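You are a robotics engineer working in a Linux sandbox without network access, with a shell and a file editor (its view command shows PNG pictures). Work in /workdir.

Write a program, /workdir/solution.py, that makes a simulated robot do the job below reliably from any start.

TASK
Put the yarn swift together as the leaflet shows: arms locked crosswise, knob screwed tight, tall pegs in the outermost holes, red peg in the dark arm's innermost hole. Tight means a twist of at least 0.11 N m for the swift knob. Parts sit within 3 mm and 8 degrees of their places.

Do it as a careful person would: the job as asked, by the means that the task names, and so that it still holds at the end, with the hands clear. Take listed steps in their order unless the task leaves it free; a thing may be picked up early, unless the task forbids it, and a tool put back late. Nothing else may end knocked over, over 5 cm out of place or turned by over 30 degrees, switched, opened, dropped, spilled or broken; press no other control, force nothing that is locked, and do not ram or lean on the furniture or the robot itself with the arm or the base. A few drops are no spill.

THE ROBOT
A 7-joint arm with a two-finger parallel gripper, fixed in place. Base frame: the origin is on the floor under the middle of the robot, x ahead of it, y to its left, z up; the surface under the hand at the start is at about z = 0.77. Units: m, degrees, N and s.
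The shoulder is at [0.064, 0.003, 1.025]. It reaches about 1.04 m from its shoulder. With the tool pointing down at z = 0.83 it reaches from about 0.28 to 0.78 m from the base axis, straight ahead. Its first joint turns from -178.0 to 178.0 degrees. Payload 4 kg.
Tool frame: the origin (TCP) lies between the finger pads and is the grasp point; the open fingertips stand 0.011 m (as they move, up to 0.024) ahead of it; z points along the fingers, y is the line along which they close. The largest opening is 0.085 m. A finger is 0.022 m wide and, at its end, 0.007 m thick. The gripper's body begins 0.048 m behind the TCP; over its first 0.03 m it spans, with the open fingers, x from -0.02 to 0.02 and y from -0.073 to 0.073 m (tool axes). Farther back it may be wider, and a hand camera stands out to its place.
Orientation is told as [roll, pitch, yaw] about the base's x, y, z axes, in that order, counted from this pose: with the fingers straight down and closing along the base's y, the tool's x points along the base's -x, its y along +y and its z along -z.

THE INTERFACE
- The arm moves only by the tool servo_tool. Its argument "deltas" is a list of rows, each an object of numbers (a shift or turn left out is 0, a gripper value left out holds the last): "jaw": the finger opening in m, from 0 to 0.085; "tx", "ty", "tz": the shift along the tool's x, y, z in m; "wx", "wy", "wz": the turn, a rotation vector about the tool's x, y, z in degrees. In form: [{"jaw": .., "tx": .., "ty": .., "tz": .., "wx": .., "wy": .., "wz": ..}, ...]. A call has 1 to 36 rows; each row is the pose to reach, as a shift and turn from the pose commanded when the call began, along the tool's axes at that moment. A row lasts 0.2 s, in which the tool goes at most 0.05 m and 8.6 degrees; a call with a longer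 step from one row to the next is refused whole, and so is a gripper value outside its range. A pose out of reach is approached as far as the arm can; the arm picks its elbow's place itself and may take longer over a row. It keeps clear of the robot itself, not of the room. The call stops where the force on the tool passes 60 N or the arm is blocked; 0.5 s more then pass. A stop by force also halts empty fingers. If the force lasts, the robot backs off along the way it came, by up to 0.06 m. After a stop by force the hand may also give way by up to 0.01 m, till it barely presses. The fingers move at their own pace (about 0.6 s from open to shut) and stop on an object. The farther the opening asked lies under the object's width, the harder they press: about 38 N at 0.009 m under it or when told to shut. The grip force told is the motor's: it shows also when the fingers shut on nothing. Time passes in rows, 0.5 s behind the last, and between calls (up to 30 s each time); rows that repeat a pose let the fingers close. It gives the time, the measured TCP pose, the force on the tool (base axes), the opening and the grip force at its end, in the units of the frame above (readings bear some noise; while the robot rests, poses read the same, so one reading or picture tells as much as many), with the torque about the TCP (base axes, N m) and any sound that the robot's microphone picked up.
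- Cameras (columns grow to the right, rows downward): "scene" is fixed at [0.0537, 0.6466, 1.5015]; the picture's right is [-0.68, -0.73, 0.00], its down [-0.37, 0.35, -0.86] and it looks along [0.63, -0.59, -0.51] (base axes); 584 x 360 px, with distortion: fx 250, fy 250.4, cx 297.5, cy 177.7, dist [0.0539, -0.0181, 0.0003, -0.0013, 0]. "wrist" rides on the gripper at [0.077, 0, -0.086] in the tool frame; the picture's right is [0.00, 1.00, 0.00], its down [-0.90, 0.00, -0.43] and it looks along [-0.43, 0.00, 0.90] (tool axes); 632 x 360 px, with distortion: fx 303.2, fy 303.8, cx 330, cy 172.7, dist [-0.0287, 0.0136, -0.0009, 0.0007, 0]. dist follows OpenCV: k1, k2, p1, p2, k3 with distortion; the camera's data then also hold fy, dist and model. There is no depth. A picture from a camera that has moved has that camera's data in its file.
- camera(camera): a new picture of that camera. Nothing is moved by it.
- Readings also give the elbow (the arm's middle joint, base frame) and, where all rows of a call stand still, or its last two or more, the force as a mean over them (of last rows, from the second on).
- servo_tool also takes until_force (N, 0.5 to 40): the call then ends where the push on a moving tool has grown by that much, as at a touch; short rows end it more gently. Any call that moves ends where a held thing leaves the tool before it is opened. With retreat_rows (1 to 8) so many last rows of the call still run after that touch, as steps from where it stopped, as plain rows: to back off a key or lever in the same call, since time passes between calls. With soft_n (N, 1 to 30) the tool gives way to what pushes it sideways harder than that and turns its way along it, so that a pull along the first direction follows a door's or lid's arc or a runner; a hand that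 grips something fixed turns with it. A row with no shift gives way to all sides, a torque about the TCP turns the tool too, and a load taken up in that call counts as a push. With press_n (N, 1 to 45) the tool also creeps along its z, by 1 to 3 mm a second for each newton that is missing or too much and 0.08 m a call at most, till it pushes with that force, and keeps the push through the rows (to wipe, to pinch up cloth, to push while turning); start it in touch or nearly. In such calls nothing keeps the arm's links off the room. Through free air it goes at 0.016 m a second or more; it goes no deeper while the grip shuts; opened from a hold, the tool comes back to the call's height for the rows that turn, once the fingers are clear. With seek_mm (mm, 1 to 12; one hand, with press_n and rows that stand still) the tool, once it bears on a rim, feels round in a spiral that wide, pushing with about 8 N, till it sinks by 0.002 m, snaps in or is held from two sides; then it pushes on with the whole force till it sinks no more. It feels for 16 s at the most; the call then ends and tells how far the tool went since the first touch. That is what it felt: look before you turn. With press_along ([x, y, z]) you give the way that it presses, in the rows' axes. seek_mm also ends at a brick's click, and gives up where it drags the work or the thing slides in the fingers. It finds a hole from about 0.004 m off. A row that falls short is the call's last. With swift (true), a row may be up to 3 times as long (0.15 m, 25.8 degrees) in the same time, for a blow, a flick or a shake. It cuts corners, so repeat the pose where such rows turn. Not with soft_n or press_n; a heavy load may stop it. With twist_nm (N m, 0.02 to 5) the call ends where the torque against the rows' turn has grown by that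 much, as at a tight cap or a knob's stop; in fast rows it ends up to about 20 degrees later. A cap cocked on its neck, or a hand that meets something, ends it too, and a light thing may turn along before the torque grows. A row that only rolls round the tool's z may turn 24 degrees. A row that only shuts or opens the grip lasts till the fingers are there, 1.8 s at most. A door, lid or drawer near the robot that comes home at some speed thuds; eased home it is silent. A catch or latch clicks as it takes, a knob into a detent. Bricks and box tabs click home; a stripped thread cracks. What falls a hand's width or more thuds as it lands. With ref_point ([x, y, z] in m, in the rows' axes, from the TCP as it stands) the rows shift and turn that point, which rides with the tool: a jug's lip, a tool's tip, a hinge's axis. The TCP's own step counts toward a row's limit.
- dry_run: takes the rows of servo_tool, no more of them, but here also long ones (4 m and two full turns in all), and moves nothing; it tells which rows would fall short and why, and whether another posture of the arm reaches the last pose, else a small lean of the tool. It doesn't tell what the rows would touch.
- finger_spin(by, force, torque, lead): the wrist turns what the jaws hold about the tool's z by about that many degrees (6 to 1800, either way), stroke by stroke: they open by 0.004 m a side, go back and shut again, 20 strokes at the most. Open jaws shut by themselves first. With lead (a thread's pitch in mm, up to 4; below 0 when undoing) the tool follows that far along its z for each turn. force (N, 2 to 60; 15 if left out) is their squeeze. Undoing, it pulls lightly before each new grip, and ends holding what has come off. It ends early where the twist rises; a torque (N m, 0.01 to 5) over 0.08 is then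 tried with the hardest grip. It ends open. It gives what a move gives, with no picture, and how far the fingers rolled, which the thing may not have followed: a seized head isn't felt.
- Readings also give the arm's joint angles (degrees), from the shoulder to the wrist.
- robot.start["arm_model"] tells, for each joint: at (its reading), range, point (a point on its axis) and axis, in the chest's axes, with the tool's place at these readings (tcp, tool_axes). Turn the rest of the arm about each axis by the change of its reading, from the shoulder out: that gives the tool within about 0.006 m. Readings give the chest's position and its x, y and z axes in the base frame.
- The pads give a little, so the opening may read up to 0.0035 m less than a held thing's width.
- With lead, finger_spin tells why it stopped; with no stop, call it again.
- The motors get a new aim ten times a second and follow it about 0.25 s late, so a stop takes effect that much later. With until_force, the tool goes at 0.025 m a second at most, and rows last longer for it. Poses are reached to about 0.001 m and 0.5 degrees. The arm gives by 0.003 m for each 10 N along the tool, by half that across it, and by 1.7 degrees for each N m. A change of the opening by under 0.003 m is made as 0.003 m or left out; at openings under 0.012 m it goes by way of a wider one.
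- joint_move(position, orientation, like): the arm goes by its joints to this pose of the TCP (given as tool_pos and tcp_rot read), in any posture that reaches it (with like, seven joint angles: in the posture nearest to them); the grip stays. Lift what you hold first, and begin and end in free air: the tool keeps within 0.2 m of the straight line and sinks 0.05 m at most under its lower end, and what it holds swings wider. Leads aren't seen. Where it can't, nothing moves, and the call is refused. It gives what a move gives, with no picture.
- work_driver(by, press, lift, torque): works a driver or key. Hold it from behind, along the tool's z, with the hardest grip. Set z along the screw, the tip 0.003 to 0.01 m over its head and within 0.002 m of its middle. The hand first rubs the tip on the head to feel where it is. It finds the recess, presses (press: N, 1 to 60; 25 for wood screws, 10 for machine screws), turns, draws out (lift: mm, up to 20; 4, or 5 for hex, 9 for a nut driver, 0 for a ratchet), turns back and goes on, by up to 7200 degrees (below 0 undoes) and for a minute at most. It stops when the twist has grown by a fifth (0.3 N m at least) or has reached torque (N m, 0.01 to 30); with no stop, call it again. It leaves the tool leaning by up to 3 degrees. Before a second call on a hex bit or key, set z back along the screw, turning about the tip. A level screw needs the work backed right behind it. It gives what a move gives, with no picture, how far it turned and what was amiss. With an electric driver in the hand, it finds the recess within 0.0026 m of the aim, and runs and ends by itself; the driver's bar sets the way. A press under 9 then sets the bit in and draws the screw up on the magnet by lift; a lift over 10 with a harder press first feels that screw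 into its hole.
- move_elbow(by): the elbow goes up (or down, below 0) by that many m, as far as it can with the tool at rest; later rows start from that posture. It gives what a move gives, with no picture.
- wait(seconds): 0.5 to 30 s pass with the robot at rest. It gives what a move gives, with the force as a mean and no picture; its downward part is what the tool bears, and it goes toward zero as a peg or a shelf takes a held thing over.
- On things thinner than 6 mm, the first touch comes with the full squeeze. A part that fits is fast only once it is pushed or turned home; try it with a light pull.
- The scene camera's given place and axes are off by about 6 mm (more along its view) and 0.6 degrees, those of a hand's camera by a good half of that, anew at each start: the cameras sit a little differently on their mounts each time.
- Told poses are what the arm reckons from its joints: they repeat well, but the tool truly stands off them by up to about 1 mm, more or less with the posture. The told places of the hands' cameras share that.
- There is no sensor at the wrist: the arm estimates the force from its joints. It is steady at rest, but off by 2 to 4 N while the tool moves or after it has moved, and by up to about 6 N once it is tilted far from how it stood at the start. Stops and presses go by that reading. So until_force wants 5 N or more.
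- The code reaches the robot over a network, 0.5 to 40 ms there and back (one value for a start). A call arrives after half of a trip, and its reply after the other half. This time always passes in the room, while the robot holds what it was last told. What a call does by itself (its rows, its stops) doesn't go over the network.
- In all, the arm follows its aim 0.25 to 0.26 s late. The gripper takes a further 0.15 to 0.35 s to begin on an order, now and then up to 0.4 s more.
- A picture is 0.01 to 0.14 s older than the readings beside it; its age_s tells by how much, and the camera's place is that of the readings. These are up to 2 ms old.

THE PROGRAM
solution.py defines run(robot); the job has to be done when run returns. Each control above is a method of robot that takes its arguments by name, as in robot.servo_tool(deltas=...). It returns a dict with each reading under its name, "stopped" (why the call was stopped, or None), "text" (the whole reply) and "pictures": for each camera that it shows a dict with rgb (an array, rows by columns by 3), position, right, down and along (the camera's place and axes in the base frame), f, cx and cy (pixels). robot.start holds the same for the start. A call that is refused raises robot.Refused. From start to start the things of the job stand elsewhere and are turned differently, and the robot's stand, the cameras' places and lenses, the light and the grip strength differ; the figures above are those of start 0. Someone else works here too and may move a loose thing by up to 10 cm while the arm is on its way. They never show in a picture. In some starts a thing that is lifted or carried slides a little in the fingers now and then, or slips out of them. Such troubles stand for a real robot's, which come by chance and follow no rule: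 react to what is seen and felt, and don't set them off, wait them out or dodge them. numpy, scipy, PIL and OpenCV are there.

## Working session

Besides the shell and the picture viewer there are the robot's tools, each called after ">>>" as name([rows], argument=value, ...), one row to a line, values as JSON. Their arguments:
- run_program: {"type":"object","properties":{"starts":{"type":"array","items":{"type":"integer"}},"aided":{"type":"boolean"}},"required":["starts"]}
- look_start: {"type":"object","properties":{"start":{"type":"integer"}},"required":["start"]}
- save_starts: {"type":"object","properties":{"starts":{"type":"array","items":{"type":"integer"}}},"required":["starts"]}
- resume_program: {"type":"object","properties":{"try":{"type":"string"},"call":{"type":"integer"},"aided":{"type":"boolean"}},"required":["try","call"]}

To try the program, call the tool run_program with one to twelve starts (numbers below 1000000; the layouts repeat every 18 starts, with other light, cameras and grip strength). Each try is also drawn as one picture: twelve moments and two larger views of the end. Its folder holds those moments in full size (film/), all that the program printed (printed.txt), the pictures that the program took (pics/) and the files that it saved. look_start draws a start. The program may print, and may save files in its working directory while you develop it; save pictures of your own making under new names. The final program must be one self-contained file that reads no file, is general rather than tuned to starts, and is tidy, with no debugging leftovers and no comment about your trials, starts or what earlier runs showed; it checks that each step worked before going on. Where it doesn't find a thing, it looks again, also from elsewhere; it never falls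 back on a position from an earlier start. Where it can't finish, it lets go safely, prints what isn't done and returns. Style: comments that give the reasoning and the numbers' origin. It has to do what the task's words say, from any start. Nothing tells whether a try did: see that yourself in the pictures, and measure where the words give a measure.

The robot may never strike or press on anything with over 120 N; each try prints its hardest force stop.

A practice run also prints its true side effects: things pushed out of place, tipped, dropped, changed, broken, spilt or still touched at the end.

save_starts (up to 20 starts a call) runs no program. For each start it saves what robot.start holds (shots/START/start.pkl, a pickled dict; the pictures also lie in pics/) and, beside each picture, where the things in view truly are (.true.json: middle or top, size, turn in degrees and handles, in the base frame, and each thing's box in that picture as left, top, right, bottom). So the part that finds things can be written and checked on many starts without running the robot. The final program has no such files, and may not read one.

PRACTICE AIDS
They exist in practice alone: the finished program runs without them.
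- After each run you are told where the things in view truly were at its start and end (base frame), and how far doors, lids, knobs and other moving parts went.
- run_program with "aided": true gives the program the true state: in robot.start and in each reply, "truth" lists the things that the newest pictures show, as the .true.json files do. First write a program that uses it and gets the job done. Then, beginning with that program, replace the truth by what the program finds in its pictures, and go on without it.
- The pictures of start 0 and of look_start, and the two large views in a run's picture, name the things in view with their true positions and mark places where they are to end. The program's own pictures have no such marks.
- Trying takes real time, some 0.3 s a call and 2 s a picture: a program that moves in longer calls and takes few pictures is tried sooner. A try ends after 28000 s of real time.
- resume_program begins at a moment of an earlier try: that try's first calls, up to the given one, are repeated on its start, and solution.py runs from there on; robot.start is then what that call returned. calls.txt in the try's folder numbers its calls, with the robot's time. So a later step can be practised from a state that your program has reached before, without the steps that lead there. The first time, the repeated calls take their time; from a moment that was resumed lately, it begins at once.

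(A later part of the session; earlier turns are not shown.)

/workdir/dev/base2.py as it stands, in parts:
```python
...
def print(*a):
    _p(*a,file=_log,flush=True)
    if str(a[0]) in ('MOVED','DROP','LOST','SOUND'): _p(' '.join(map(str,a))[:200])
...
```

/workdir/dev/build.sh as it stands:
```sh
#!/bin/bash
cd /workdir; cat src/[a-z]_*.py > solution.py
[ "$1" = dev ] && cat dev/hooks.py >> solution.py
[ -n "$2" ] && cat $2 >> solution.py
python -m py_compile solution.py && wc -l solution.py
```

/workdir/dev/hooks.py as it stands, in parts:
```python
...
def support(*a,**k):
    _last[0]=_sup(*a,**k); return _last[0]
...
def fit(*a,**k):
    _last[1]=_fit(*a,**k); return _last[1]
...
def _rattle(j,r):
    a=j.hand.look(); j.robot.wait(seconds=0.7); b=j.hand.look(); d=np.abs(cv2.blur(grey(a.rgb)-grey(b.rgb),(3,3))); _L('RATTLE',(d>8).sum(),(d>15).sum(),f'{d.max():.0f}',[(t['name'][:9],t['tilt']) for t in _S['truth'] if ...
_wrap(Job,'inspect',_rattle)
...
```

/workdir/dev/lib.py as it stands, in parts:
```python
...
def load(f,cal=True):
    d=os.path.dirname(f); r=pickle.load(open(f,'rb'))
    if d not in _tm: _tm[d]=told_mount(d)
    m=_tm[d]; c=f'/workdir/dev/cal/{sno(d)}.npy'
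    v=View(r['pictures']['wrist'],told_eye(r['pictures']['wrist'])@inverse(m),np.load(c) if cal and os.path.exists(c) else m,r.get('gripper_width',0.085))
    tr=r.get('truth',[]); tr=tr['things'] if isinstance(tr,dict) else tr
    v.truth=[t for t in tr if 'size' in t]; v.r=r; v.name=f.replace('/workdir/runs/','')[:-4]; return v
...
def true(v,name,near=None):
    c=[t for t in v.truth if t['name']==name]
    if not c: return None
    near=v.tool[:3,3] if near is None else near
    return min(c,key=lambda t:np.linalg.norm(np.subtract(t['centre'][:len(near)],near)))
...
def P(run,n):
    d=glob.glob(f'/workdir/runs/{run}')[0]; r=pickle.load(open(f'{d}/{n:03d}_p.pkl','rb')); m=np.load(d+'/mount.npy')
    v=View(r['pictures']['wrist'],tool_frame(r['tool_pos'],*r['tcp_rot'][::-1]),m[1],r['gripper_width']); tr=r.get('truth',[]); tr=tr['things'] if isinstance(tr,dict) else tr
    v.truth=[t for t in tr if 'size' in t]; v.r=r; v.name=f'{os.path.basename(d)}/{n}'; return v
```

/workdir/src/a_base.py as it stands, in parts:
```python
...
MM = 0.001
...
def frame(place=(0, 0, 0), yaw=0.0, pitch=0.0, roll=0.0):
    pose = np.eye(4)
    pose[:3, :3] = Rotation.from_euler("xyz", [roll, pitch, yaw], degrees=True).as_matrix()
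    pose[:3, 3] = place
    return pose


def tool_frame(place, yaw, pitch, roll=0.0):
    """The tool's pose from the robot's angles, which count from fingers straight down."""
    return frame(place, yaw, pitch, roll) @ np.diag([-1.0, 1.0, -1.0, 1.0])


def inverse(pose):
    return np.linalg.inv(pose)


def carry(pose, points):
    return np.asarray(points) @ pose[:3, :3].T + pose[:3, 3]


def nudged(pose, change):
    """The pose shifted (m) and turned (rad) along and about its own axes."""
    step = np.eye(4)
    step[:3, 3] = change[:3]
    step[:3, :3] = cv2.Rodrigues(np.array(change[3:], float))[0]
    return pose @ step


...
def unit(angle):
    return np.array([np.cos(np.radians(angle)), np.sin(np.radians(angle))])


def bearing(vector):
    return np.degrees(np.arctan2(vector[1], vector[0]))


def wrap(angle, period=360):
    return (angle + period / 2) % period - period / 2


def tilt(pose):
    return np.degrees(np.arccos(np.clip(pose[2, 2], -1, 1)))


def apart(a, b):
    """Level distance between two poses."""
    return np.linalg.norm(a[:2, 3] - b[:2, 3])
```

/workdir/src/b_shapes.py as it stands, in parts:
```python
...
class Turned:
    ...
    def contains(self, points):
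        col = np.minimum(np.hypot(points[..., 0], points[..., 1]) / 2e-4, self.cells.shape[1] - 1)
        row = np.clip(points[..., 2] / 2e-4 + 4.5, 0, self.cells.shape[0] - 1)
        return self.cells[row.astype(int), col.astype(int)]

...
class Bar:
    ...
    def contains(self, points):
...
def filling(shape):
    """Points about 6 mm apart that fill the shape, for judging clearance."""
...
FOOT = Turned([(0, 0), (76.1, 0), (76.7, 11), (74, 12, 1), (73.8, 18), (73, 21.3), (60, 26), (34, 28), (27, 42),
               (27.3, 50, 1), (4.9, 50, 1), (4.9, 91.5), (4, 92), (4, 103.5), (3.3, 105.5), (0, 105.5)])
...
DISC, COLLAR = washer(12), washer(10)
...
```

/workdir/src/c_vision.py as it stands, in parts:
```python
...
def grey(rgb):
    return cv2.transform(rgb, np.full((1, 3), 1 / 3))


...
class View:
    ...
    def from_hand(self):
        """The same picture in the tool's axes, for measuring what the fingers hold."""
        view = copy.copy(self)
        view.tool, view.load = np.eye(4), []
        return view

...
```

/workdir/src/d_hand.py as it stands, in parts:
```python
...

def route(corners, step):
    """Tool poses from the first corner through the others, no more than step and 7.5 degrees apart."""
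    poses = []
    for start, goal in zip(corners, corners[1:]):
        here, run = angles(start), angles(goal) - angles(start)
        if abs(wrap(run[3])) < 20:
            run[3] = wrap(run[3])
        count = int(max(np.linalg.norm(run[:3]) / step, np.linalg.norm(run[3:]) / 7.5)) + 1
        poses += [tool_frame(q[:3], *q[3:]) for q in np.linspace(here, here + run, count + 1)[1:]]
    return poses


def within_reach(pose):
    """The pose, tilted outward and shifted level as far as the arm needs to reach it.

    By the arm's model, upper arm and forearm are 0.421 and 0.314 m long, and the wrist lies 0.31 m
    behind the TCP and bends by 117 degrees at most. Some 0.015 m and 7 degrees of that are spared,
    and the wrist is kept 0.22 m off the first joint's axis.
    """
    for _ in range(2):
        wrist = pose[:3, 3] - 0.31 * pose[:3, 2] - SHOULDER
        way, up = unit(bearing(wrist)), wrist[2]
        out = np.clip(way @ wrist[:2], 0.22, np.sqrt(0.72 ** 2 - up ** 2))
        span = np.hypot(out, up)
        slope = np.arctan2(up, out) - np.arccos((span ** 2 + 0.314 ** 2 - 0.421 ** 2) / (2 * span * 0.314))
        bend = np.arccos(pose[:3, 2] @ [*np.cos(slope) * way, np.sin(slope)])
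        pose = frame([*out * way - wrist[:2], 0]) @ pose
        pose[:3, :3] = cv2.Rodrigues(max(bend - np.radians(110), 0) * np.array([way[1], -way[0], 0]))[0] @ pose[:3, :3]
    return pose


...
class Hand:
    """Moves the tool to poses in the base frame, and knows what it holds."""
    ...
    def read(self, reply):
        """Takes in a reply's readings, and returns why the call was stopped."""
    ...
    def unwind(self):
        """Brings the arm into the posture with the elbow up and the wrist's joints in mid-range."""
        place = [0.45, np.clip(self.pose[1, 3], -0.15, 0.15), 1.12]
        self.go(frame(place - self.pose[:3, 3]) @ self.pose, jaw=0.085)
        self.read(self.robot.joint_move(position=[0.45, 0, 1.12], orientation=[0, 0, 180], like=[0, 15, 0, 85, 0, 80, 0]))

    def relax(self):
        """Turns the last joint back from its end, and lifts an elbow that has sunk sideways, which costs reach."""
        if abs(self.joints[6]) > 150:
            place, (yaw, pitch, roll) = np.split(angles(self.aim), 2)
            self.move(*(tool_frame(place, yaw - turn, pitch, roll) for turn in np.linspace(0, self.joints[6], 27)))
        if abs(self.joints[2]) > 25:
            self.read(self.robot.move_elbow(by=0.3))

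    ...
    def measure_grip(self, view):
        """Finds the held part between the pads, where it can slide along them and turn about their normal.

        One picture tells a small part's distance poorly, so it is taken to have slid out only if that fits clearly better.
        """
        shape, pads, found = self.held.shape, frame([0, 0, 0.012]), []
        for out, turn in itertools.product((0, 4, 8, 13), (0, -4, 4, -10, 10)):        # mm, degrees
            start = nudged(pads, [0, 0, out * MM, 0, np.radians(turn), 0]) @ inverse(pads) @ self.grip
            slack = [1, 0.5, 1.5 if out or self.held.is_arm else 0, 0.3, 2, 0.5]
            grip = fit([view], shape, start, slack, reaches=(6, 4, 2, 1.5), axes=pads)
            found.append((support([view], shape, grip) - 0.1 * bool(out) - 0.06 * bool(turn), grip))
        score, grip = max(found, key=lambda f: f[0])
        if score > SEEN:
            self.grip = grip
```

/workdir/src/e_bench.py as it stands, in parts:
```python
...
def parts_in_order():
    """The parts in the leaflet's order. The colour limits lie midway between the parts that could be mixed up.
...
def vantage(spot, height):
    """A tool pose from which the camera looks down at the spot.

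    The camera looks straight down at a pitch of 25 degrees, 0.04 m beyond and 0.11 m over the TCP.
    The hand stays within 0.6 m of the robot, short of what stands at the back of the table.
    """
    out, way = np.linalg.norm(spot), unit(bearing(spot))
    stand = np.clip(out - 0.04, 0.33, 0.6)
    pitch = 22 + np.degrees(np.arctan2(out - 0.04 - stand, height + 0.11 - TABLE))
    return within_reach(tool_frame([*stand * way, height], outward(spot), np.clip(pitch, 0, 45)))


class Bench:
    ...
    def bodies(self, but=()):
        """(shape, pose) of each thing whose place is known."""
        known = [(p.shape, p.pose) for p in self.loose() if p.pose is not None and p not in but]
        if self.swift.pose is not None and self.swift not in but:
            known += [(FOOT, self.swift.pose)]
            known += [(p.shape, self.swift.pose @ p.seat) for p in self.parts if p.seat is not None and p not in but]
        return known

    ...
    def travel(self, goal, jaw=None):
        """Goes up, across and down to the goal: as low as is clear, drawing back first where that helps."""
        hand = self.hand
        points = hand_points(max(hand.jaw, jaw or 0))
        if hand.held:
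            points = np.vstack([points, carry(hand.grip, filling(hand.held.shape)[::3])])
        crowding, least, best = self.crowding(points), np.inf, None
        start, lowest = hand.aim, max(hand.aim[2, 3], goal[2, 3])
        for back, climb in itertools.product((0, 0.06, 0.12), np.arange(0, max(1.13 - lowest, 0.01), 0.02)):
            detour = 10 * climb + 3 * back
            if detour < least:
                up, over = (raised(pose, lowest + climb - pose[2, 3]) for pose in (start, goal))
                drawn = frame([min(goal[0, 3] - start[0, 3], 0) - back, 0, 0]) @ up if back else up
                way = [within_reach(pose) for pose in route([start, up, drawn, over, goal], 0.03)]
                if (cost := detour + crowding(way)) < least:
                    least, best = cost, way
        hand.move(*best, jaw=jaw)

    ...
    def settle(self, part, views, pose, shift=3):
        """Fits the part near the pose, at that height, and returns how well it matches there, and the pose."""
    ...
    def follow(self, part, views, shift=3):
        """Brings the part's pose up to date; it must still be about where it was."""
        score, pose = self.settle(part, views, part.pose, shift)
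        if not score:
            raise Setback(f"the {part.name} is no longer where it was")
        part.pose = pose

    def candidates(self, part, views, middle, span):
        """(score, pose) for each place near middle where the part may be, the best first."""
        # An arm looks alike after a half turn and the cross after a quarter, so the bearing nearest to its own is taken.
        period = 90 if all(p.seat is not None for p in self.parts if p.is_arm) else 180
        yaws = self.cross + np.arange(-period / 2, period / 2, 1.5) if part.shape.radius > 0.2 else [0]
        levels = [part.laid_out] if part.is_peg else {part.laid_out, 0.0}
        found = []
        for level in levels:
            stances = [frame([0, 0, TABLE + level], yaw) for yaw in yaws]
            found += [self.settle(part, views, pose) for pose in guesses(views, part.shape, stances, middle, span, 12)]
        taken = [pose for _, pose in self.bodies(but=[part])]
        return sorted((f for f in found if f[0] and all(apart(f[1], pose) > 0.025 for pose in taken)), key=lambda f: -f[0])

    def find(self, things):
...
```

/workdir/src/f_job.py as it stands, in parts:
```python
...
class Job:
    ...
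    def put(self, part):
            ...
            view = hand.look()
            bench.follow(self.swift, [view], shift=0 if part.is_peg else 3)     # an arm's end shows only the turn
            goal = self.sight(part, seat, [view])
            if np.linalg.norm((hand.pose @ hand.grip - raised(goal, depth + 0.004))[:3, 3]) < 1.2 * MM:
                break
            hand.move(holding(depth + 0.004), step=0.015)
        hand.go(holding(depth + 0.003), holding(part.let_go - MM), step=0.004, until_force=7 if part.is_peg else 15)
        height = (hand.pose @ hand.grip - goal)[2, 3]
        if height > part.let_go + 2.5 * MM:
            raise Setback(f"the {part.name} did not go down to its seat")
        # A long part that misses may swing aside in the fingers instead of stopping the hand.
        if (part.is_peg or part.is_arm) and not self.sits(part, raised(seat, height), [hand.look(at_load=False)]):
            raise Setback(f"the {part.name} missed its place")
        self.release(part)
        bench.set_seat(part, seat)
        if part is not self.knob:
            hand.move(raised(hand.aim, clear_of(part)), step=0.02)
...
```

```bash
cd /workdir && python - <<'E'
p='src/e_bench.py'; s=open(p).read()
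s=s.replace('''        score, pose = self.settle(part, views, part.pose, shift)
        if not score:''','''        turns = (0, 3, -3, 6, -6, 10, -10) if part.shape.radius > 0.2 else [0]     # a long part's end swings out of a fit's reach
        score, pose = max((self.settle(part, views, part.pose @ frame(yaw=turn), shift) for turn in turns), key=lambda f: f[0])
        if not score:''')
s=s.replace('''        taken = [pose for _, pose in self.bodies(but=[part])]
        return sorted((f for f in found if f[0] and all(apart(f[1], pose) > 0.025 for pose in taken)), key=lambda f: -f[0])
''','''        return sorted((f for f in found if f[0] and self.is_free(part, f[1])), key=lambda f: -f[0])

    def is_free(self, part, pose):
        """Whether the part could be there without sharing its place with a known thing."""
        points = carry(pose, filling(getattr(part.shape, "members", [[part.shape]])[0][0]))
        return all(apart(pose, place) > 0.025 and shape.contains(carry(inverse(place), points)).mean() < 0.02
                   for shape, place in self.bodies(but=[part]))
''')
s=s.replace('''        points = carry(pose, filling(getattr(part.shape, "members", [[part.shape]])[0][0]))
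''','''        points = carry(pose, filling(FOOT if part is self.swift else part.shape))
''')
s=s.replace("way = [within_reach(pose) for pose in route([start, up, drawn, over, goal], 0.03)]","way = [within_reach(pose, 0.705) for pose in route([start, up, drawn, over, goal], 0.03)]")
open(p,'w').write(s)

p='src/d_hand.py'; s=open(p).read()
a=s.index('def route('); b=s.index('def within_reach')
s=s[:a]+'''def route(corners, step):
    """Tool poses from the first corner through the others, no more than step and 7.5 degrees apart.

    They run in arcs round the robot: a chord would bring the upper arm upright, where the joints flip.
    """
    polar = [np.r_[np.hypot(*q[:2]), bearing(q), q[2:]] for q in map(angles, corners)]
    poses = []
    for here, goal in zip(polar, polar[1:]):
        run = goal - here
        if abs(wrap(run[3])) < 20:
            run[3] = wrap(run[3])
        length = np.linalg.norm(run[:3] * [1, np.radians(max(here[0], goal[0])), 1])
        count = int(max(length / step, np.linalg.norm(run[3:]) / 7.5)) + 1
        poses += [tool_frame([*q[0] * unit(q[1]), q[2]], *q[3:]) for q in np.linspace(here, here + run, count + 1)[1:]]
    return poses


'''+s[b:]
s=s.replace("def within_reach(pose):","def within_reach(pose, stretch=0.72):").replace("np.sqrt(0.72 ** 2 - up ** 2)","np.sqrt(stretch ** 2 - up ** 2)")
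s=s.replace('''        """Turns the last joint back from its end, and lifts an elbow that has sunk sideways, which costs reach."""
''','''        """Turns the first and the last joint back from their ends, and lifts an elbow that has sunk sideways."""
        if abs(self.joints[0] - bearing(self.pose[:2, 3])) > 75:
            self.unwind()
''')
open(p,'w').write(s)
p='src/e_bench.py'; s=open(p).read()
s=s.replace("np.clip(pitch, 0, 45)","np.clip(pitch, 0, 38)")
open(p,'w').write(s)
p='dev/hooks.py'; s=open(p).read()
s=s.replace("d=np.abs(cv2.blur(grey(a.rgb)-grey(b.rgb),(3,3)));","d=np.abs(cv2.blur(grey(a.rgb)/a.bright-grey(b.rgb)/b.bright,(3,3)))*150;")
open(p,'w').write(s)
E
cat > dev/stat.py <<'E'
import re,glob,sys,collections,numpy as np
np.set_printoptions(precision=2,suppress=True,linewidth=200)
R=collections.defaultdict(list); T=collections.defaultdict(list)
def vec(l,key): return np.array(re.search(key+r' \[([^\]]*)\]',l).group(1).split(),float)
for pat in sys.argv[1:]:
  for f in sorted(glob.glob(f'/workdir/runs/{pat}_start*/log.txt')):
    L=open(f).read().split('\n'); last=None
    for i,l in enumerate(L):
        m=re.search(r'grip ([a-z ]+) (-?\d\.\d\d) err',l)
        if m and 'follow foot' in L[i+1] and not 'grip' in L[i+2] and 'err' in L[i+1]:
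            R[m.group(1)].append(np.r_[vec(l,'err')-vec(L[i+1],'err'),float(m.group(2))]); T[m.group(1)].append(np.r_[vec(l,'in tool'),float(l.split('tilt ')[1].split('/')[0])])
for k in R:
    a=np.array(R[k]); t=np.array(T[k]); print(k,len(a),'rel mean',a.mean(0),'std',a.std(0),'maxabs',np.abs(a[:,:3]).max(0),'minsup',a[:,3].min(),'| in tool',t.min(0),t.max(0))
E
python dev/stat.py 019 020; dev/build.sh dev
```

```text
brass disc 11 rel mean [-0.55  0.05  0.08  0.78] std [0.5  0.33 0.32 0.02] maxabs [1.5 0.6 0.6] minsup 0.74 | in tool [-1.3 -0.1 22.7  0.1] [ 0.   0.2 24.2  0.6]
light arm 11 rel mean [-0.15 -0.18 -0.09  0.75] std [0.49 0.5  0.28 0.04] maxabs [1.1 1.1 0.6] minsup 0.69 | in tool [30.1 -0.1 24.   0. ] [36.6  0.4 38.1  0.2]
dark arm 11 rel mean [-0.34  0.26 -0.26  0.73] std [0.47 0.49 0.24 0.03] maxabs [0.8 1.  0.6] minsup 0.69 | in tool [30.8 -0.2 24.2  0.1] [35.8  0.3 37.7  0.3]
white collar 11 rel mean [-0.15  0.15  0.27  0.73] std [0.5  0.65 0.5  0.05] maxabs [1.1 1.2 1.5] minsup 0.66 | in tool [-0.7 -0.2 22.4  0. ] [ 1.   0.2 28.1  0.5]
knob 12 rel mean [ 0.39  0.04 -0.09  0.56] std [0.58 0.32 0.31 0.05] maxabs [1.4 0.6 0.7] minsup 0.47 | in tool [-1.8 -0.1 28.8  0. ] [ 1.8  0.3 30.   1.9]
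tall peg 44 rel mean [-0.21  0.15  0.2   0.62] std [0.45 0.58 0.35 0.04] maxabs [1.3 2.2 1.2] minsup 0.53 | in tool [26.8 -0.3 92.4  0. ] [30.8  0.7 95.7  0.7]
red peg 11 rel mean [-0.16  0.2   0.13  0.63] std [0.51 0.55 0.47 0.02] maxabs [1.  0.9 0.8] minsup 0.59 | in tool [ 0.1 -0.  54.7  0.2] [ 1.2  0.4 56.3  0.5]
1182 solution.py
```

>>> run_program(starts=[5,12,13,14,15,16,17,18,19,20,21,22], aided=true)

```text
start 5: the program ran to its end; ended at 655 s after 236 calls; force stops 0; side effects: none; picture: runs/021_start5/film.png
truly, at the start (base frame, m): swift foot middle [0.644, 0.081, 0.823], turned -144.0 degrees; brass bearing disc middle [0.625, 0.45, 0.802], turned -84.0 degrees; light swift arm middle [0.743, -0.328, 0.799], turned 14.0 degrees; dark swift arm middle [0.727, -0.264, 0.799], turned 14.0 degrees; white collar middle [0.635, 0.363, 0.801], turned -84.0 degrees; tall swift peg middle [0.48, 0.465, 0.842], turned -84.0 degrees; tall swift peg middle [0.485, 0.415, 0.842], turned -84.0 degrees; tall swift peg middle [0.491, 0.365, 0.842], turned -84.0 degrees; tall swift peg middle [0.497, 0.316, 0.842], turned -84.0 degrees; short red peg middle [0.549, 0.457, 0.812], turned -84.0 degrees; swift knob middle [0.558, 0.378, 0.811], turned -84.0 degrees; peg board middle [0.576, 0.4, 0.783], turned -84.0 degrees
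truly, at the end (base frame, m): swift foot middle [0.644, 0.082, 0.823], turned -144.0 degrees; brass bearing disc middle [0.644, 0.082, 0.826], turned -44.0 degrees; light swift arm middle [0.645, 0.081, 0.841], turned 48.0 degrees; dark swift arm middle [0.645, 0.081, 0.841], turned -42.0 degrees; white collar middle [0.644, 0.081, 0.855], turned -74.0 degrees; tall swift peg middle [0.488, 0.221, 0.895], turned -46.0 degrees; tall swift peg middle [0.786, 0.237, 0.895], turned -161.0 degrees; tall swift peg middle [0.503, -0.074, 0.895], turned -4.0 degrees; tall swift peg middle [0.801, -0.058, 0.895], turned 137.0 degrees; short red peg middle [0.577, 0.141, 0.865], turned -158.0 degrees; swift knob middle [0.644, 0.082, 0.877], turned -111.0 degrees
Setback: the arm was stopped on its way.
The swift is put together.

start 12: the program ran to its end; ended at 606 s after 224 calls; force stops 0; side effects: none; picture: runs/021_start12/film.png
truly, at the start (base frame, m): swift foot middle [0.49, -0.067, 0.823], turned 160.0 degrees; brass bearing disc middle [0.528, 0.343, 0.802], turned -85.0 degrees; light swift arm middle [0.607, -0.448, 0.799], turned -12.0 degrees; dark swift arm middle [0.62, -0.383, 0.799], turned -12.0 degrees; white collar middle [0.536, 0.256, 0.801], turned -85.0 degrees; tall swift peg middle [0.383, 0.362, 0.842], turned -85.0 degrees; tall swift peg middle [0.387, 0.312, 0.842], turned -85.0 degrees; tall swift peg middle [0.391, 0.263, 0.842], turned -85.0 degrees; tall swift peg middle [0.396, 0.213, 0.842], turned -85.0 degrees; short red peg middle [0.452, 0.353, 0.812], turned -85.0 degrees; swift knob middle [0.459, 0.273, 0.811], turned -85.0 degrees; peg board middle [0.477, 0.295, 0.783], turned -85.0 degrees
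truly, at the end (base frame, m): swift foot middle [0.49, -0.067, 0.823], turned 160.0 degrees; light swift arm middle [0.491, -0.066, 0.841], turned 46.0 degrees; dark swift arm middle [0.49, -0.066, 0.841], turned -44.0 degrees; white collar middle [0.49, -0.067, 0.855], turned -110.0 degrees; tall swift peg middle [0.339, 0.079, 0.895], turned -112.0 degrees; tall swift peg middle [0.637, 0.085, 0.895], turned -42.0 degrees; tall swift peg middle [0.345, -0.218, 0.895], turned -44.0 degrees; tall swift peg middle [0.642, -0.212, 0.895], turned 38.0 degrees; short red peg middle [0.425, -0.004, 0.865], turned -163.0 degrees; swift knob middle [0.49, -0.067, 0.877], turned -98.0 degrees
The swift is put together.

start 13: the program ran to its end; ended at 594 s after 222 calls; force stops 0; side effects: none; picture: runs/021_start13/film.png
truly, at the start (base frame, m): swift foot middle [0.529, 0.188, 0.823], turned 96.0 degrees; brass bearing disc middle [0.574, 0.536, 0.802], turned -86.0 degrees; light swift arm middle [0.606, -0.223, 0.799], turned -17.0 degrees; dark swift arm middle [0.625, -0.16, 0.799], turned -17.0 degrees; white collar middle [0.581, 0.448, 0.801], turned -86.0 degrees; tall swift peg middle [0.43, 0.556, 0.842], turned -86.0 degrees; tall swift peg middle [0.433, 0.506, 0.842], turned -86.0 degrees; tall swift peg middle [0.437, 0.457, 0.842], turned -86.0 degrees; tall swift peg middle [0.441, 0.407, 0.842], turned -86.0 degrees; short red peg middle [0.498, 0.546, 0.812], turned -86.0 degrees; swift knob middle [0.504, 0.467, 0.811], turned -86.0 degrees; peg board middle [0.523, 0.488, 0.783], turned -86.0 degrees
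truly, at the end (base frame, m): swift foot middle [0.529, 0.188, 0.823], turned 96.0 degrees; light swift arm middle [0.53, 0.188, 0.841], turned 48.0 degrees; dark swift arm middle [0.53, 0.188, 0.841], turned -42.0 degrees; white collar middle [0.529, 0.188, 0.855], turned -87.0 degrees; tall swift peg middle [0.374, 0.33, 0.895], turned -16.0 degrees; tall swift peg middle [0.671, 0.343, 0.895], turned -101.0 degrees; tall swift peg middle [0.388, 0.033, 0.895], turned -1.0 degrees; tall swift peg middle [0.685, 0.046, 0.895], turned 69.0 degrees; short red peg middle [0.463, 0.249, 0.865], turned -167.0 degrees; swift knob middle [0.529, 0.188, 0.877], turned -68.0 degrees
The swift is put together.

start 14: the program ran to its end; ended at 1121 s after 411 calls; force stops 0; side effects: none; picture: runs/021_start14/film.png
truly, at the start (base frame, m): swift foot middle [0.513, 0.058, 0.823], turned 100.0 degrees; brass bearing disc middle [0.527, 0.398, 0.802], turned -86.0 degrees; light swift arm middle [0.511, -0.388, 0.799], turned -12.0 degrees; dark swift arm middle [0.525, -0.323, 0.799], turned -12.0 degrees; white collar middle [0.534, 0.31, 0.801], turned -86.0 degrees; tall swift peg middle [0.382, 0.418, 0.842], turned -86.0 degrees; tall swift peg middle [0.386, 0.368, 0.842], turned -86.0 degrees; tall swift peg middle [0.39, 0.318, 0.842], turned -86.0 degrees; tall swift peg middle [0.394, 0.268, 0.842], turned -86.0 degrees; short red peg middle [0.451, 0.408, 0.812], turned -86.0 degrees; swift knob middle [0.457, 0.328, 0.811], turned -86.0 degrees; peg board middle [0.476, 0.35, 0.783], turned -86.0 degrees; yarn swift leaflet middle [0.826, 0.003, 0.903], turned -83.0 degrees
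truly, at the end (base frame, m): swift foot middle [0.513, 0.057, 0.823], turned 100.0 degrees; light swift arm middle [0.514, 0.057, 0.841], turned 52.0 degrees; dark swift arm middle [0.514, 0.057, 0.841], turned -38.0 degrees; tall swift peg middle [0.382, 0.418, 0.842], turned -86.0 degrees; tall swift peg middle [0.477, 0.281, 0.804], turned -142.0 degrees; tall swift peg middle [0.679, -0.072, 0.895], turned 53.0 degrees; short red peg middle [0.451, 0.408, 0.811], turned -86.0 degrees; peg board middle [0.476, 0.35, 0.783], turned -86.0 degrees
Setback: the tall peg slipped out of the fingers.
Setback: the tall peg is nowhere to be seen.
Setback: the tall peg is nowhere to be seen.
Setback: the tall peg is nowhere to be seen.
Setback: the tall peg is nowhere to be seen.
Setback: the tall peg is nowhere to be seen.

start 15: the program ran to its end; ended at 609 s after 223 calls; force stops 0; side effects: none; picture: runs/021_start15/film.png
truly, at the start (base frame, m): swift foot middle [0.525, 0.098, 0.823], turned -71.0 degrees; brass bearing disc middle [0.572, 0.383, 0.802], turned -85.0 degrees; light swift arm middle [0.606, -0.38, 0.799], turned 2.0 degrees; dark swift arm middle [0.604, -0.314, 0.799], turned 2.0 degrees; white collar middle [0.58, 0.295, 0.801], turned -85.0 degrees; tall swift peg middle [0.427, 0.401, 0.842], turned -85.0 degrees; tall swift peg middle [0.431, 0.351, 0.842], turned -85.0 degrees; tall swift peg middle [0.436, 0.302, 0.842], turned -85.0 degrees; tall swift peg middle [0.44, 0.252, 0.842], turned -85.0 degrees; short red peg middle [0.496, 0.392, 0.812], turned -85.0 degrees; swift knob middle [0.503, 0.312, 0.811], turned -85.0 degrees; peg board middle [0.521, 0.334, 0.783], turned -85.0 degrees
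truly, at the end (base frame, m): swift foot middle [0.525, 0.098, 0.823], turned -72.0 degrees; light swift arm middle [0.525, 0.098, 0.841], turned 49.0 degrees; dark swift arm middle [0.526, 0.098, 0.841], turned -41.0 degrees; white collar middle [0.525, 0.098, 0.855], turned -36.0 degrees; tall swift peg middle [0.367, 0.236, 0.895], turned -99.0 degrees; tall swift peg middle [0.664, 0.256, 0.895], turned 101.0 degrees; tall swift peg middle [0.387, -0.061, 0.895], turned -19.0 degrees; tall swift peg middle [0.684, -0.04, 0.895], turned 77.0 degrees; short red peg middle [0.458, 0.157, 0.865], turned -174.0 degrees; swift knob middle [0.525, 0.098, 0.877], turned -64.0 degrees; peg board middle [0.521, 0.334, 0.783], turned -85.0 degrees
The swift is put together.

start 16: the program ran to its end; ended at 607 s after 226 calls; force stops 0; side effects: none; picture: runs/021_start16/film.png
truly, at the start (base frame, m): swift foot middle [0.503, 0.118, 0.823], turned 107.0 degrees; brass bearing disc middle [0.535, 0.429, 0.802], turned -90.0 degrees; light swift arm middle [0.585, -0.309, 0.799], turned -3.0 degrees; dark swift arm middle [0.588, -0.243, 0.799], turned -3.0 degrees; white collar middle [0.535, 0.341, 0.801], turned -90.0 degrees; tall swift peg middle [0.392, 0.46, 0.842], turned -90.0 degrees; tall swift peg middle [0.392, 0.41, 0.842], turned -90.0 degrees; tall swift peg middle [0.392, 0.36, 0.842], turned -90.0 degrees; tall swift peg middle [0.392, 0.31, 0.842], turned -90.0 degrees; short red peg middle [0.46, 0.445, 0.812], turned -90.0 degrees; swift knob middle [0.46, 0.365, 0.811], turned -90.0 degrees; peg board middle [0.48, 0.385, 0.783], turned -90.0 degrees; checked napkin middle [0.769, 0.415, 0.807], its own corners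 [[0.85, 0.32, 0.783], [0.696, 0.455, 0.775], [0.808, 0.497, 0.775], [0.83, 0.472, 0.775]], 23% lying open; linen tray middle [0.79, 0.415, 0.781], turned -90.0 degrees
truly, at the end (base frame, m): swift foot middle [0.502, 0.118, 0.823], turned 102.0 degrees; brass bearing disc middle [0.502, 0.118, 0.826], turned -125.0 degrees; light swift arm middle [0.502, 0.118, 0.841], turned 47.0 degrees; dark swift arm middle [0.502, 0.118, 0.841], turned -42.0 degrees; white collar middle [0.502, 0.118, 0.855], turned -72.0 degrees; tall swift peg middle [0.347, 0.259, 0.895], turned -99.0 degrees; tall swift peg middle [0.36, -0.037, 0.895], turned -16.0 degrees; tall swift peg middle [0.658, -0.023, 0.895], turned 58.0 degrees; short red peg middle [0.436, 0.178, 0.865], turned -165.0 degrees; swift knob middle [0.502, 0.118, 0.877], turned -92.0 degrees; arm rest board middle [0.587, -0.276, 0.78], turned -93.0 degrees
The swift is put together.

start 17: the program ran to its end; ended at 605 s after 216 calls; force stops 0; side effects: none; picture: runs/021_start17/film.png
truly, at the start (base frame, m): swift foot middle [0.584, 0.156, 0.823], turned 30.0 degrees; brass bearing disc middle [0.628, 0.504, 0.802], turned -86.0 degrees; light swift arm middle [0.648, -0.257, 0.799], turned 5.0 degrees; dark swift arm middle [0.643, -0.191, 0.799], turned 5.0 degrees; white collar middle [0.633, 0.417, 0.801], turned -86.0 degrees; tall swift peg middle [0.483, 0.527, 0.842], turned -86.0 degrees; tall swift peg middle [0.486, 0.477, 0.842], turned -86.0 degrees; tall swift peg middle [0.489, 0.427, 0.842], turned -86.0 degrees; tall swift peg middle [0.492, 0.377, 0.842], turned -86.0 degrees; short red peg middle [0.552, 0.516, 0.812], turned -86.0 degrees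; swift knob middle [0.557, 0.436, 0.811], turned -86.0 degrees
truly, at the end (base frame, m): swift foot middle [0.584, 0.156, 0.823], turned 30.0 degrees; brass bearing disc middle [0.584, 0.156, 0.826], turned -62.0 degrees; light swift arm middle [0.584, 0.156, 0.841], turned 48.0 degrees; dark swift arm middle [0.584, 0.156, 0.841], turned -42.0 degrees; white collar middle [0.584, 0.156, 0.855], turned -81.0 degrees; tall swift peg middle [0.429, 0.298, 0.895], turned -8.0 degrees; tall swift peg middle [0.725, 0.312, 0.895], turned -122.0 degrees; tall swift peg middle [0.444, 0.0, 0.895], turned -12.0 degrees; tall swift peg middle [0.739, 0.015, 0.895], turned -100.0 degrees; short red peg middle [0.651, 0.095, 0.865], turned -172.0 degrees; swift knob middle [0.584, 0.156, 0.877], turned -68.0 degrees
The swift is put together.

start 18: the program ran to its end; ended at 745 s after 265 calls; force stops 0; side effects: none; picture: runs/021_start18/film.png
truly, at the start (base frame, m): swift foot middle [0.438, -0.022, 0.823], turned -76.0 degrees; brass bearing disc middle [0.522, 0.398, 0.802], turned -85.0 degrees; light swift arm middle [0.672, -0.381, 0.799], turned -1.0 degrees; dark swift arm middle [0.673, -0.315, 0.799], turned -1.0 degrees; white collar middle [0.529, 0.31, 0.801], turned -85.0 degrees; tall swift peg middle [0.377, 0.417, 0.842], turned -85.0 degrees; tall swift peg middle [0.381, 0.367, 0.842], turned -85.0 degrees; tall swift peg middle [0.385, 0.318, 0.842], turned -85.0 degrees; tall swift peg middle [0.389, 0.268, 0.842], turned -85.0 degrees; short red peg middle [0.446, 0.408, 0.812], turned -85.0 degrees; swift knob middle [0.452, 0.328, 0.811], turned -85.0 degrees; peg board middle [0.47, 0.35, 0.783],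 turned -85.0 degrees
truly, at the end (base frame, m): swift foot middle [0.438, -0.022, 0.823], turned -79.0 degrees; brass bearing disc middle [0.438, -0.022, 0.826], turned -99.0 degrees; light swift arm middle [0.438, -0.022, 0.841], turned 44.0 degrees; dark swift arm middle [0.438, -0.022, 0.841], turned -45.0 degrees; white collar middle [0.438, -0.022, 0.855], turned -111.0 degrees; tall swift peg middle [0.29, 0.127, 0.895], turned -111.0 degrees; tall swift peg middle [0.589, 0.124, 0.895], turned 0.0 degrees; tall swift peg middle [0.287, -0.169, 0.895], turned -44.0 degrees; tall swift peg middle [0.586, -0.172, 0.895], turned -14.0 degrees; short red peg middle [0.374, 0.042, 0.865], turned -164.0 degrees; swift knob middle [0.438, -0.022, 0.877], turned -101.0 degrees
Setback: the brass disc is no longer where it was.
The swift is put together.

start 19: the program ran to its end; ended at 588 s after 220 calls; force stops 0; side effects: none; picture: runs/021_start19/film.png
truly, at the start (base frame, m): swift foot middle [0.59, 0.051, 0.823], turned -88.0 degrees; brass bearing disc middle [0.635, 0.379, 0.802], turned -90.0 degrees; light swift arm middle [0.662, -0.372, 0.799], turned -18.0 degrees; dark swift arm middle [0.682, -0.309, 0.799], turned -18.0 degrees; white collar middle [0.635, 0.291, 0.801], turned -90.0 degrees; tall swift peg middle [0.492, 0.41, 0.842], turned -90.0 degrees; tall swift peg middle [0.492, 0.36, 0.842], turned -90.0 degrees; tall swift peg middle [0.492, 0.31, 0.842], turned -90.0 degrees; tall swift peg middle [0.492, 0.26, 0.842], turned -90.0 degrees; short red peg middle [0.56, 0.395, 0.812], turned -90.0 degrees; swift knob middle [0.56, 0.315, 0.811], turned -90.0 degrees; arm rest board middle [0.672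, -0.341, 0.78], turned -108.0 degrees
truly, at the end (base frame, m): swift foot middle [0.591, 0.051, 0.823], turned -94.0 degrees; brass bearing disc middle [0.591, 0.051, 0.826], turned -33.0 degrees; light swift arm middle [0.591, 0.051, 0.841], turned 46.0 degrees; dark swift arm middle [0.591, 0.051, 0.841], turned -44.0 degrees; white collar middle [0.591, 0.051, 0.855], turned -113.0 degrees; tall swift peg middle [0.439, 0.197, 0.895], turned -81.0 degrees; tall swift peg middle [0.737, 0.203, 0.895], turned -104.0 degrees; tall swift peg middle [0.446, -0.1, 0.895], turned -27.0 degrees; tall swift peg middle [0.743, -0.094, 0.895], turned -114.0 degrees; short red peg middle [0.526, 0.113, 0.865], turned -167.0 degrees; swift knob middle [0.591, 0.051, 0.877], turned -92.0 degrees
The swift is put together.

start 20: the program ran to its end; ended at 617 s after 226 calls; force stops 0; side effects: none; picture: runs/021_start20/film.png
truly, at the start (base frame, m): swift foot middle [0.458, 0.096, 0.823], turned -178.0 degrees; brass bearing disc middle [0.473, 0.381, 0.802], turned -87.0 degrees; light swift arm middle [0.571, -0.384, 0.799], turned -5.0 degrees; dark swift arm middle [0.577, -0.318, 0.799], turned -5.0 degrees; white collar middle [0.477, 0.293, 0.801], turned -87.0 degrees; tall swift peg middle [0.329, 0.405, 0.842], turned -87.0 degrees; tall swift peg middle [0.331, 0.355, 0.842], turned -87.0 degrees; tall swift peg middle [0.333, 0.305, 0.842], turned -87.0 degrees; tall swift peg middle [0.336, 0.255, 0.842], turned -87.0 degrees; short red peg middle [0.397, 0.393, 0.812], turned -87.0 degrees; swift knob middle [0.401, 0.313, 0.811], turned -87.0 degrees; peg board middle [0.42, 0.334, 0.783], turned -87.0 degrees
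truly, at the end (base frame, m): swift foot middle [0.458, 0.096, 0.823], turned -178.0 degrees; brass bearing disc middle [0.459, 0.096, 0.826], turned -118.0 degrees; light swift arm middle [0.459, 0.096, 0.841], turned 57.0 degrees; dark swift arm middle [0.459, 0.096, 0.841], turned -33.0 degrees; white collar middle [0.458, 0.096, 0.855], turned -49.0 degrees; tall swift peg middle [0.283, 0.21, 0.895], turned -99.0 degrees; tall swift peg middle [0.345, -0.081, 0.895], turned -24.0 degrees; tall swift peg middle [0.635, -0.019, 0.895], turned 41.0 degrees; short red peg middle [0.383, 0.145, 0.865], turned -154.0 degrees; swift knob middle [0.458, 0.096, 0.877], turned -68.0 degrees; arm rest board middle [0.574, -0.351, 0.78], turned -95.0 degrees
The swift is put together.

start 21: the program ran to its end; ended at 696 s after 256 calls; force stops 0; side effects: none; picture: runs/021_start21/film.png
truly, at the start (base frame, m): swift foot middle [0.551, -0.002, 0.823], turned 28.0 degrees; brass bearing disc middle [0.579, 0.398, 0.802], turned -85.0 degrees; light swift arm middle [0.643, -0.349, 0.799], turned -9.0 degrees; dark swift arm middle [0.653, -0.284, 0.799], turned -9.0 degrees; white collar middle [0.586, 0.31, 0.801], turned -85.0 degrees; tall swift peg middle [0.434, 0.417, 0.842], turned -85.0 degrees; tall swift peg middle [0.438, 0.367, 0.842], turned -85.0 degrees; tall swift peg middle [0.442, 0.318, 0.842], turned -85.0 degrees; tall swift peg middle [0.446, 0.268, 0.842], turned -85.0 degrees; short red peg middle [0.503, 0.408, 0.812], turned -85.0 degrees; swift knob middle [0.509, 0.328, 0.811], turned -85.0 degrees; peg board middle [0.528, 0.35, 0.783], turned -85.0 degrees
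truly, at the end (base frame, m): swift foot middle [0.551, -0.002, 0.823], turned 28.0 degrees; brass bearing disc middle [0.551, -0.002, 0.826], turned -135.0 degrees; light swift arm middle [0.551, -0.002, 0.841], turned 46.0 degrees; dark swift arm middle [0.551, -0.002, 0.841], turned -44.0 degrees; white collar middle [0.551, -0.002, 0.855], turned -79.0 degrees; tall swift peg middle [0.399, 0.143, 0.895], turned -117.0 degrees; tall swift peg middle [0.696, 0.15, 0.895], turned -82.0 degrees; tall swift peg middle [0.407, -0.155, 0.895], turned -45.0 degrees; tall swift peg middle [0.703, -0.147, 0.895], turned -119.0 degrees; short red peg middle [0.486, 0.06, 0.865], turned -174.0 degrees; swift knob middle [0.551, -0.002, 0.877], turned -115.0 degrees
Setback: the dark arm slipped out of the fingers.
The swift is put together.

start 22: the program ran to its end; ended at 906 s after 327 calls; force stops 0; side effects: none; picture: runs/021_start22/film.png
truly, at the start (base frame, m): swift foot middle [0.64, 0.046, 0.823], turned -161.0 degrees; brass bearing disc middle [0.635, 0.329, 0.802], turned -90.0 degrees; light swift arm middle [0.637, -0.399, 0.799], turned -6.0 degrees; dark swift arm middle [0.643, -0.333, 0.799], turned -6.0 degrees; white collar middle [0.635, 0.241, 0.801], turned -90.0 degrees; tall swift peg middle [0.492, 0.36, 0.842], turned -90.0 degrees; tall swift peg middle [0.492, 0.31, 0.842], turned -90.0 degrees; tall swift peg middle [0.492, 0.26, 0.842], turned -90.0 degrees; tall swift peg middle [0.492, 0.21, 0.842], turned -90.0 degrees; short red peg middle [0.56, 0.345, 0.812], turned -90.0 degrees; swift knob middle [0.56, 0.265, 0.811], turned -90.0 degrees; arm rest board middle [0.64, -0.366, 0.78], turned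 -96.0 degrees
truly, at the end (base frame, m): swift foot middle [0.638, 0.045, 0.823], turned -161.0 degrees; light swift arm middle [0.639, 0.046, 0.841], turned 60.0 degrees; dark swift arm middle [0.639, 0.045, 0.841], turned -30.0 degrees; tall swift peg middle [0.491, 0.361, 0.841], turned -90.0 degrees; tall swift peg middle [0.506, 0.237, 0.804], turned 147.0 degrees; tall swift peg middle [0.535, -0.137, 0.895], turned 7.0 degrees; short red peg middle [0.559, 0.346, 0.812], turned -90.0 degrees; peg board middle [0.579, 0.286, 0.783], turned -90.0 degrees
Setback: the brass disc did not go down to its seat.
Setback: the brass disc did not go down to its seat.
Setback: the brass disc slipped out of the fingers.
Setback: the tall peg slipped out of the fingers.
Setback: the tall peg is nowhere to be seen.
Setback: the tall peg is nowhere to be seen.
```

```bash
cd /workdir; for k in 5 14 21 22; do echo == $k; grep -B4 "SETBACK" runs/021_start$k/log.txt | grep -v "cand\|  at \|nowhere\|^--\|move_elbow" | cut -c1-200 | head -26; done; grep RATTLE runs/021*/log.txt | cut -c9-110
```

```text
== 5
[ 533.6 c178 p64]   sits tall peg True 0.64 err [ 0.5  0.6 -0.3] tilt 0.3/0 off nominal [0.1 0.4 0. ]
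[ 536.9 c181 p65]   sits tall peg True 0.68 err [0.6 0.3 0.5] tilt 0.4/0 off nominal [-0.   0.3  0. ]
[ 536.9 c181 p65] PICK tall peg [0.479, 0.465, 0.779]
[ 538.8 c182 p65] CALL servo_tool None [0.7836, 0.2359, 1.0076] [-1.0, 0.2, 0.0] 0.0343 ['out of reach, approached as far as the arm can: row 4 (row 4: joint 4 at its end (1 is at the shoulder); short
[ 538.8 c182 p65] SETBACK the arm was stopped on its way
== 14
[ 518.6 c170 p62]   follow tall peg 0.56 err [-0.2  0.4 -0.5] tilt 0.2/0 moved 1.2 0.0
[ 522.6 c172 p63]   follow tall peg 0.61 err [-0.5 -0.4 -0.5] tilt 0.1/0 moved 0.7 -0.0
[ 525.8 c174 p63] PUT tall peg
[ 527.9 c175 p63] CALL servo_tool stopped in row 8: the held thing left the tool; the commanded pose is now the measured one [0.4647, 0.3397, 0.9829] [-0.5, 0.9, 1.5] 0.0 ['heard: thud', 'stopped in r
[ 527.9 c175 p63] SETBACK the tall peg slipped out of the fingers
== 21
[ 191.6 c82 p32]   follow dark arm 0.33 err [0.2 0.3 0. ] tilt 0.0/0 yaw 0.0 moved 0.4 -0.0
[ 195.1 c84 p33]   follow dark arm 0.41 err [0.1 0.1 0. ] tilt 0.0/0 yaw -0.0 moved 0.2 -0.0
[ 198.7 c86 p33] CALL servo_tool stopped in row 4: the held thing left the tool; the commanded pose is now the measured one [0.6172, -0.2779, 0.8549] [-0.5, -0.7, 1.0] 0.0216 ['stopped in row 4: the h
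[ 198.7 c86 p33] SETBACK the dark arm slipped out of the fingers
== 22
[ 158.6 c63 p26]   grip brass disc 0.70 err [1.3 0.6 2.4] tilt 2.6/0 w 0.0496 in tool [ 1.7  0.1 23.5]
[ 158.6 c63 p26]   follow foot 0.80 err [-1.4  0.2 -0.2] tilt 0.0/0 moved 0.2 -0.0
[ 159.9 c65 p27]   grip brass disc 0.70 err [0.6 1.  2.7] tilt 0.3/2 w 0.0496 in tool [ 1.8  0.1 23.5]
[ 159.9 c65 p27]   follow foot 0.78 err [-1.3  0.2 -0.2] tilt 0.0/0 moved 0.2 -0.0
[ 164.3 c66 p27] SETBACK the brass disc did not go down to its seat
[ 177.1 c73 p30]   grip brass disc 0.71 err [1.5 0.3 2.8] tilt 0.3/2 w 0.0496 in tool [ 1.9  0.1 23.5]
[ 177.1 c73 p30]   follow foot 0.77 err [-0.8  0.  -0.2] tilt 0.0/0 moved 0.4 0.0
[ 178.9 c75 p31]   grip brass disc 0.71 err [1.3 0.7 3.1] tilt 0.3/2 w 0.0496 in tool [ 1.9  0.1 23.5]
[ 178.9 c75 p31]   follow foot 0.78 err [-1.1  0.2 -0.2] tilt 0.0/0 moved 0.4 -0.0
[ 183.1 c76 p31] SETBACK the brass disc did not go down to its seat
[ 190.8 c81 p33]   grip brass disc 0.71 err [1.1 0.8 2.4] tilt 3.6/2 w 0.0492 in tool [ 1.8  0.2 23.4]
[ 190.8 c81 p33] PUT brass disc
[ 194.8 c82 p33] CALL servo_tool stopped in row 6: the held thing left the tool; the commanded pose is now the measured one [0.637, 0.0469, 1.0429] [-0.2, -0.7, -1.1] 0.0072 ['heard: thud, thud', 'sto
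[ 194.8 c82 p33] SETBACK the brass disc slipped out of the fingers
[ 662.7 c233 p86]   follow tall peg 0.62 err [-0.5  0.6 -0.5] tilt 0.1/0 moved 1.4 -0.0
[ 666.7 c235 p87]   follow tall peg 0.63 err [-0.5  0.5 -0.5] tilt 0.1/0 moved 0.2 -0.0
[ 669.6 c237 p87] PUT tall peg
[ 671.8 c238 p87] CALL servo_tool stopped in row 8: the held thing left the tool; the commanded pose is now the measured one [0.5837, 0.2919, 0.9816] [1.1, -0.7, -0.4] 0.0 ['heard: thud', 'stopped in 
[ 671.8 c238 p87] SETBACK the tall peg slipped out of the fingers
_start12/log.txt:[ 605.6 c224 p83] RATTLE 4 0 10 []
_start13/log.txt:[ 594.2 c222 p84] RATTLE 0 0 7 []
_start15/log.txt:[ 609.0 c223 p83] RATTLE 9 0 14 []
_start16/log.txt:[ 607.2 c226 p85] RATTLE 0 0 5 []
_start17/log.txt:[ 604.9 c216 p81] RATTLE 6 0 12 []
_start18/log.txt:[ 744.5 c265 p100] RATTLE 24 0 12 []
_start19/log.txt:[ 588.3 c220 p82] RATTLE 9 0 9 []
_start20/log.txt:[ 616.6 c226 p85] RATTLE 0 0 7 []
_start21/log.txt:[ 696.4 c256 p97] RATTLE 3 0 9 []
_start5/log.txt:[ 655.5 c236 p88] RATTLE 0 0 6 []
```

```bash
cd /workdir && python - <<'E'
p='src/d_hand.py'; s=open(p).read()
a=s.index('        """Finds the held part between the pads'); b=s.index('        score, grip = max(found')
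s=s[:a]+'''        """Finds the held part between the pads, where it can slide along them and turn about their normal."""
        shape, pads, found = self.held.shape, frame([0, 0, 0.012]), []
        for out, turn in itertools.product((0, 4, 8, 13), (0, -4, 4, -10, 10)):        # mm, degrees
            start = nudged(pads, [0, 0, out * MM, 0, np.radians(turn), 0]) @ inverse(pads) @ self.grip
            grip = fit([view], shape, start, [1, 0.5, 1.5, 0.3, 2, 0.5], reaches=(6, 4, 2, 1.5), axes=pads)
            # A slide is believed only if it fits clearly better.
            found.append((support([view], shape, grip) - 0.06 * bool(out) - 0.06 * bool(turn), grip))
'''+s[b:]
open(p,'w').write(s)
p='src/f_job.py'; s=open(p).read()
s=s.replace("if height > part.let_go + 2.5 * MM:","if height > part.let_go + 4.5 * MM:          # half the height of the lowest ledge that could stop it")
open(p,'w').write(s)
E
cd dev; cat > d3.py <<'E'
from lib import *
import re
PP={p.name:p for p in parts_in_order()}; h=Hand.__new__(Hand)
for n in (26,27,30,31,33):
    v=P('021_start22',n); t=true(v,'brass bearing disc')
    if n==26:
        w=P('021_start22',25); tt=true(w,'brass bearing disc'); h.held=PP['brass disc']; h.grip=inverse(w.tool)@fit([w],DISC,frame([*tt['centre'][:2],.796]),[3,3,0,0,0,0])
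    h.measure_grip(v.from_hand()); q=v.tool@h.grip; print(n,(carry(q,[0,0,.006])-t['centre'])*1000,tilt(q),t['tilt'],support([v.from_hand()],DISC,h.grip),h.grip[:3,3]*1000)
r=pickle.load(open('/workdir/runs/021_start5/065_p.pkl','rb')); print(r['tool_pos'],r['tcp_rot'],r['joint angles'])
s=pickle.load(open('/workdir/shots/5/start.pkl','rb')); print([j['range'] for j in s['arm_model']['joints']] if 'joints' in s['arm_model'] else s['arm_model'])
E
python d3.py; grep "joint 4" ../runs/021_start5/log.txt | cut -c150-330; sed -n '180,186p' ../runs/021_start5/calls.txt | cut -c1-300; grep "dark arm" ../runs/021_start21/log.txt | cut -c1-150 | head -8
```

```text
26 [   2.26    0.24 -111.27] 0.9999999999991713 0 0.09243518373148382 [  0.52   0.79 137.2 ]
27 [  -2.93   -0.17 -110.98] 1.2999999999993792 2 0.07061433289026676 [  0.52   0.79 137.2 ]
30 [  -4.52   -1.41 -110.79] 2.6019210470360696 2 0.0777053136765107 [  0.52   0.79 137.2 ]
31 [  -4.94   -1.15 -110.48] 2.7018498471785555 2 0.08331395538211639 [  0.52   0.79 137.2 ]
33 [  -0.1     0.04 -111.3 ] 0.2236067069308983 2 -0.011443828623155539 [  0.52   0.79 137.2 ]
[0.7847, 0.2366, 1.0083] [-0.1, -18.1, 37.5] [17.8, 60.0, 17.4, 17.7, -22.8, 86.5, -155.6]
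{'at': [63.43, 17.48, -0.09, 87.47, 0.02, 75.03, 116.47], 'range': [[-175.0, 175.0], [-126.0, 126.0], [-175.0, 175.0], [2.0, 145.0], [-175.0, 175.0], [-117.0, 117.0], [-175.0, 175.0]], 'point': [[0.06, 0.0, -0.1284], [0.0648, -0.0024, 0.0], [0.0988, 0.0513, 0.2007], [0.1213, 0.1106, 0.4013], [0.2054, 0.2937, 0.3476], [0.2508, 0.3854, 0.3202], [0.2507, 0.3855, 0.1528]], 'axis': [[0.0, 0.0, 1.0], [-0.8944, 0.4473, 0.0], [-0.1343, -0.2686, -0.9538], [-0.8951, 0.4459, 0.0005], [-0.4307, -0.8648, 0.258], [-0.8951, 0.4458, 0.0002], [0.0001, -0.0004, 1.0]], 'slides': [False, False, False, False, False, False, False], 'tcp': [0.2507, 0.3856, 0.0107], 'tool_axes': [[-1.0, 0.0, 0.0001], [0.0, 1.0, 0.0004], [-0.0001, 0.0004, -1.0]]}
4: joint 4 at its end (1 is at the shoulder); short by 0.002 m and 3.0 degrees)']
180 536.9 s servo_tool
181 536.9 s camera
182 538.8 s servo_tool
183 540.3 s servo_tool
184 541.3 s servo_tool
185 545.8 s servo_tool
186 548.7 s servo_tool
[  97.0 c43 p18]   cand dark arm 3 0.6 0.76 [0.652, -0.284, 0.79] v1.5 | 0.44 [0.593, -0.275, 0.79] v1.5 | 0.40 [0.614, -0.347, 0.77] v2.7 err [-0.7 -
[  97.0 c43 p18]   cand dark arm 2 0.14 0.70 [0.653, -0.284, 0.79] v1.4 | 0.48 [0.582, -0.341, 0.77] v2.6 | 0.43 [0.617, -0.346, 0.77] v2.5 err [-0.2 
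[ 186.9 c79 p31] PICK dark arm [0.653, -0.284, 0.79]
[ 191.6 c82 p32]   follow dark arm 0.33 err [0.2 0.3 0. ] tilt 0.0/0 yaw 0.0 moved 0.4 -0.0
[ 195.1 c84 p33]   follow dark arm 0.41 err [0.1 0.1 0. ] tilt 0.0/0 yaw -0.0 moved 0.2 -0.0
[ 198.7 c86 p33] SETBACK the dark arm slipped out of the fingers
[ 228.7 c98 p38]   cand dark arm 3 0.6 0.68 [0.651, -0.284, 0.79] v1.5 | 0.40 [0.592, -0.275, 0.79] v1.5 | 0.39 [0.71, -0.293, 0.79] v1.5 err [-0.6  0
[ 248.2 c102 p40]   cand dark arm 2 0.14 0.66 [0.652, -0.283, 0.79] v1.3 | 0.41 [0.592, -0.274, 0.79] v1.3 err [-0.4  1.   0. ] tilt 0.0/0 yaw 0.1
```

View /workdir/runs/021_start14/pics/067_wrist.png

```text
The path /workdir/runs/021_start14/pics/067_wrist.png does not exist. Please provide a valid path.
```

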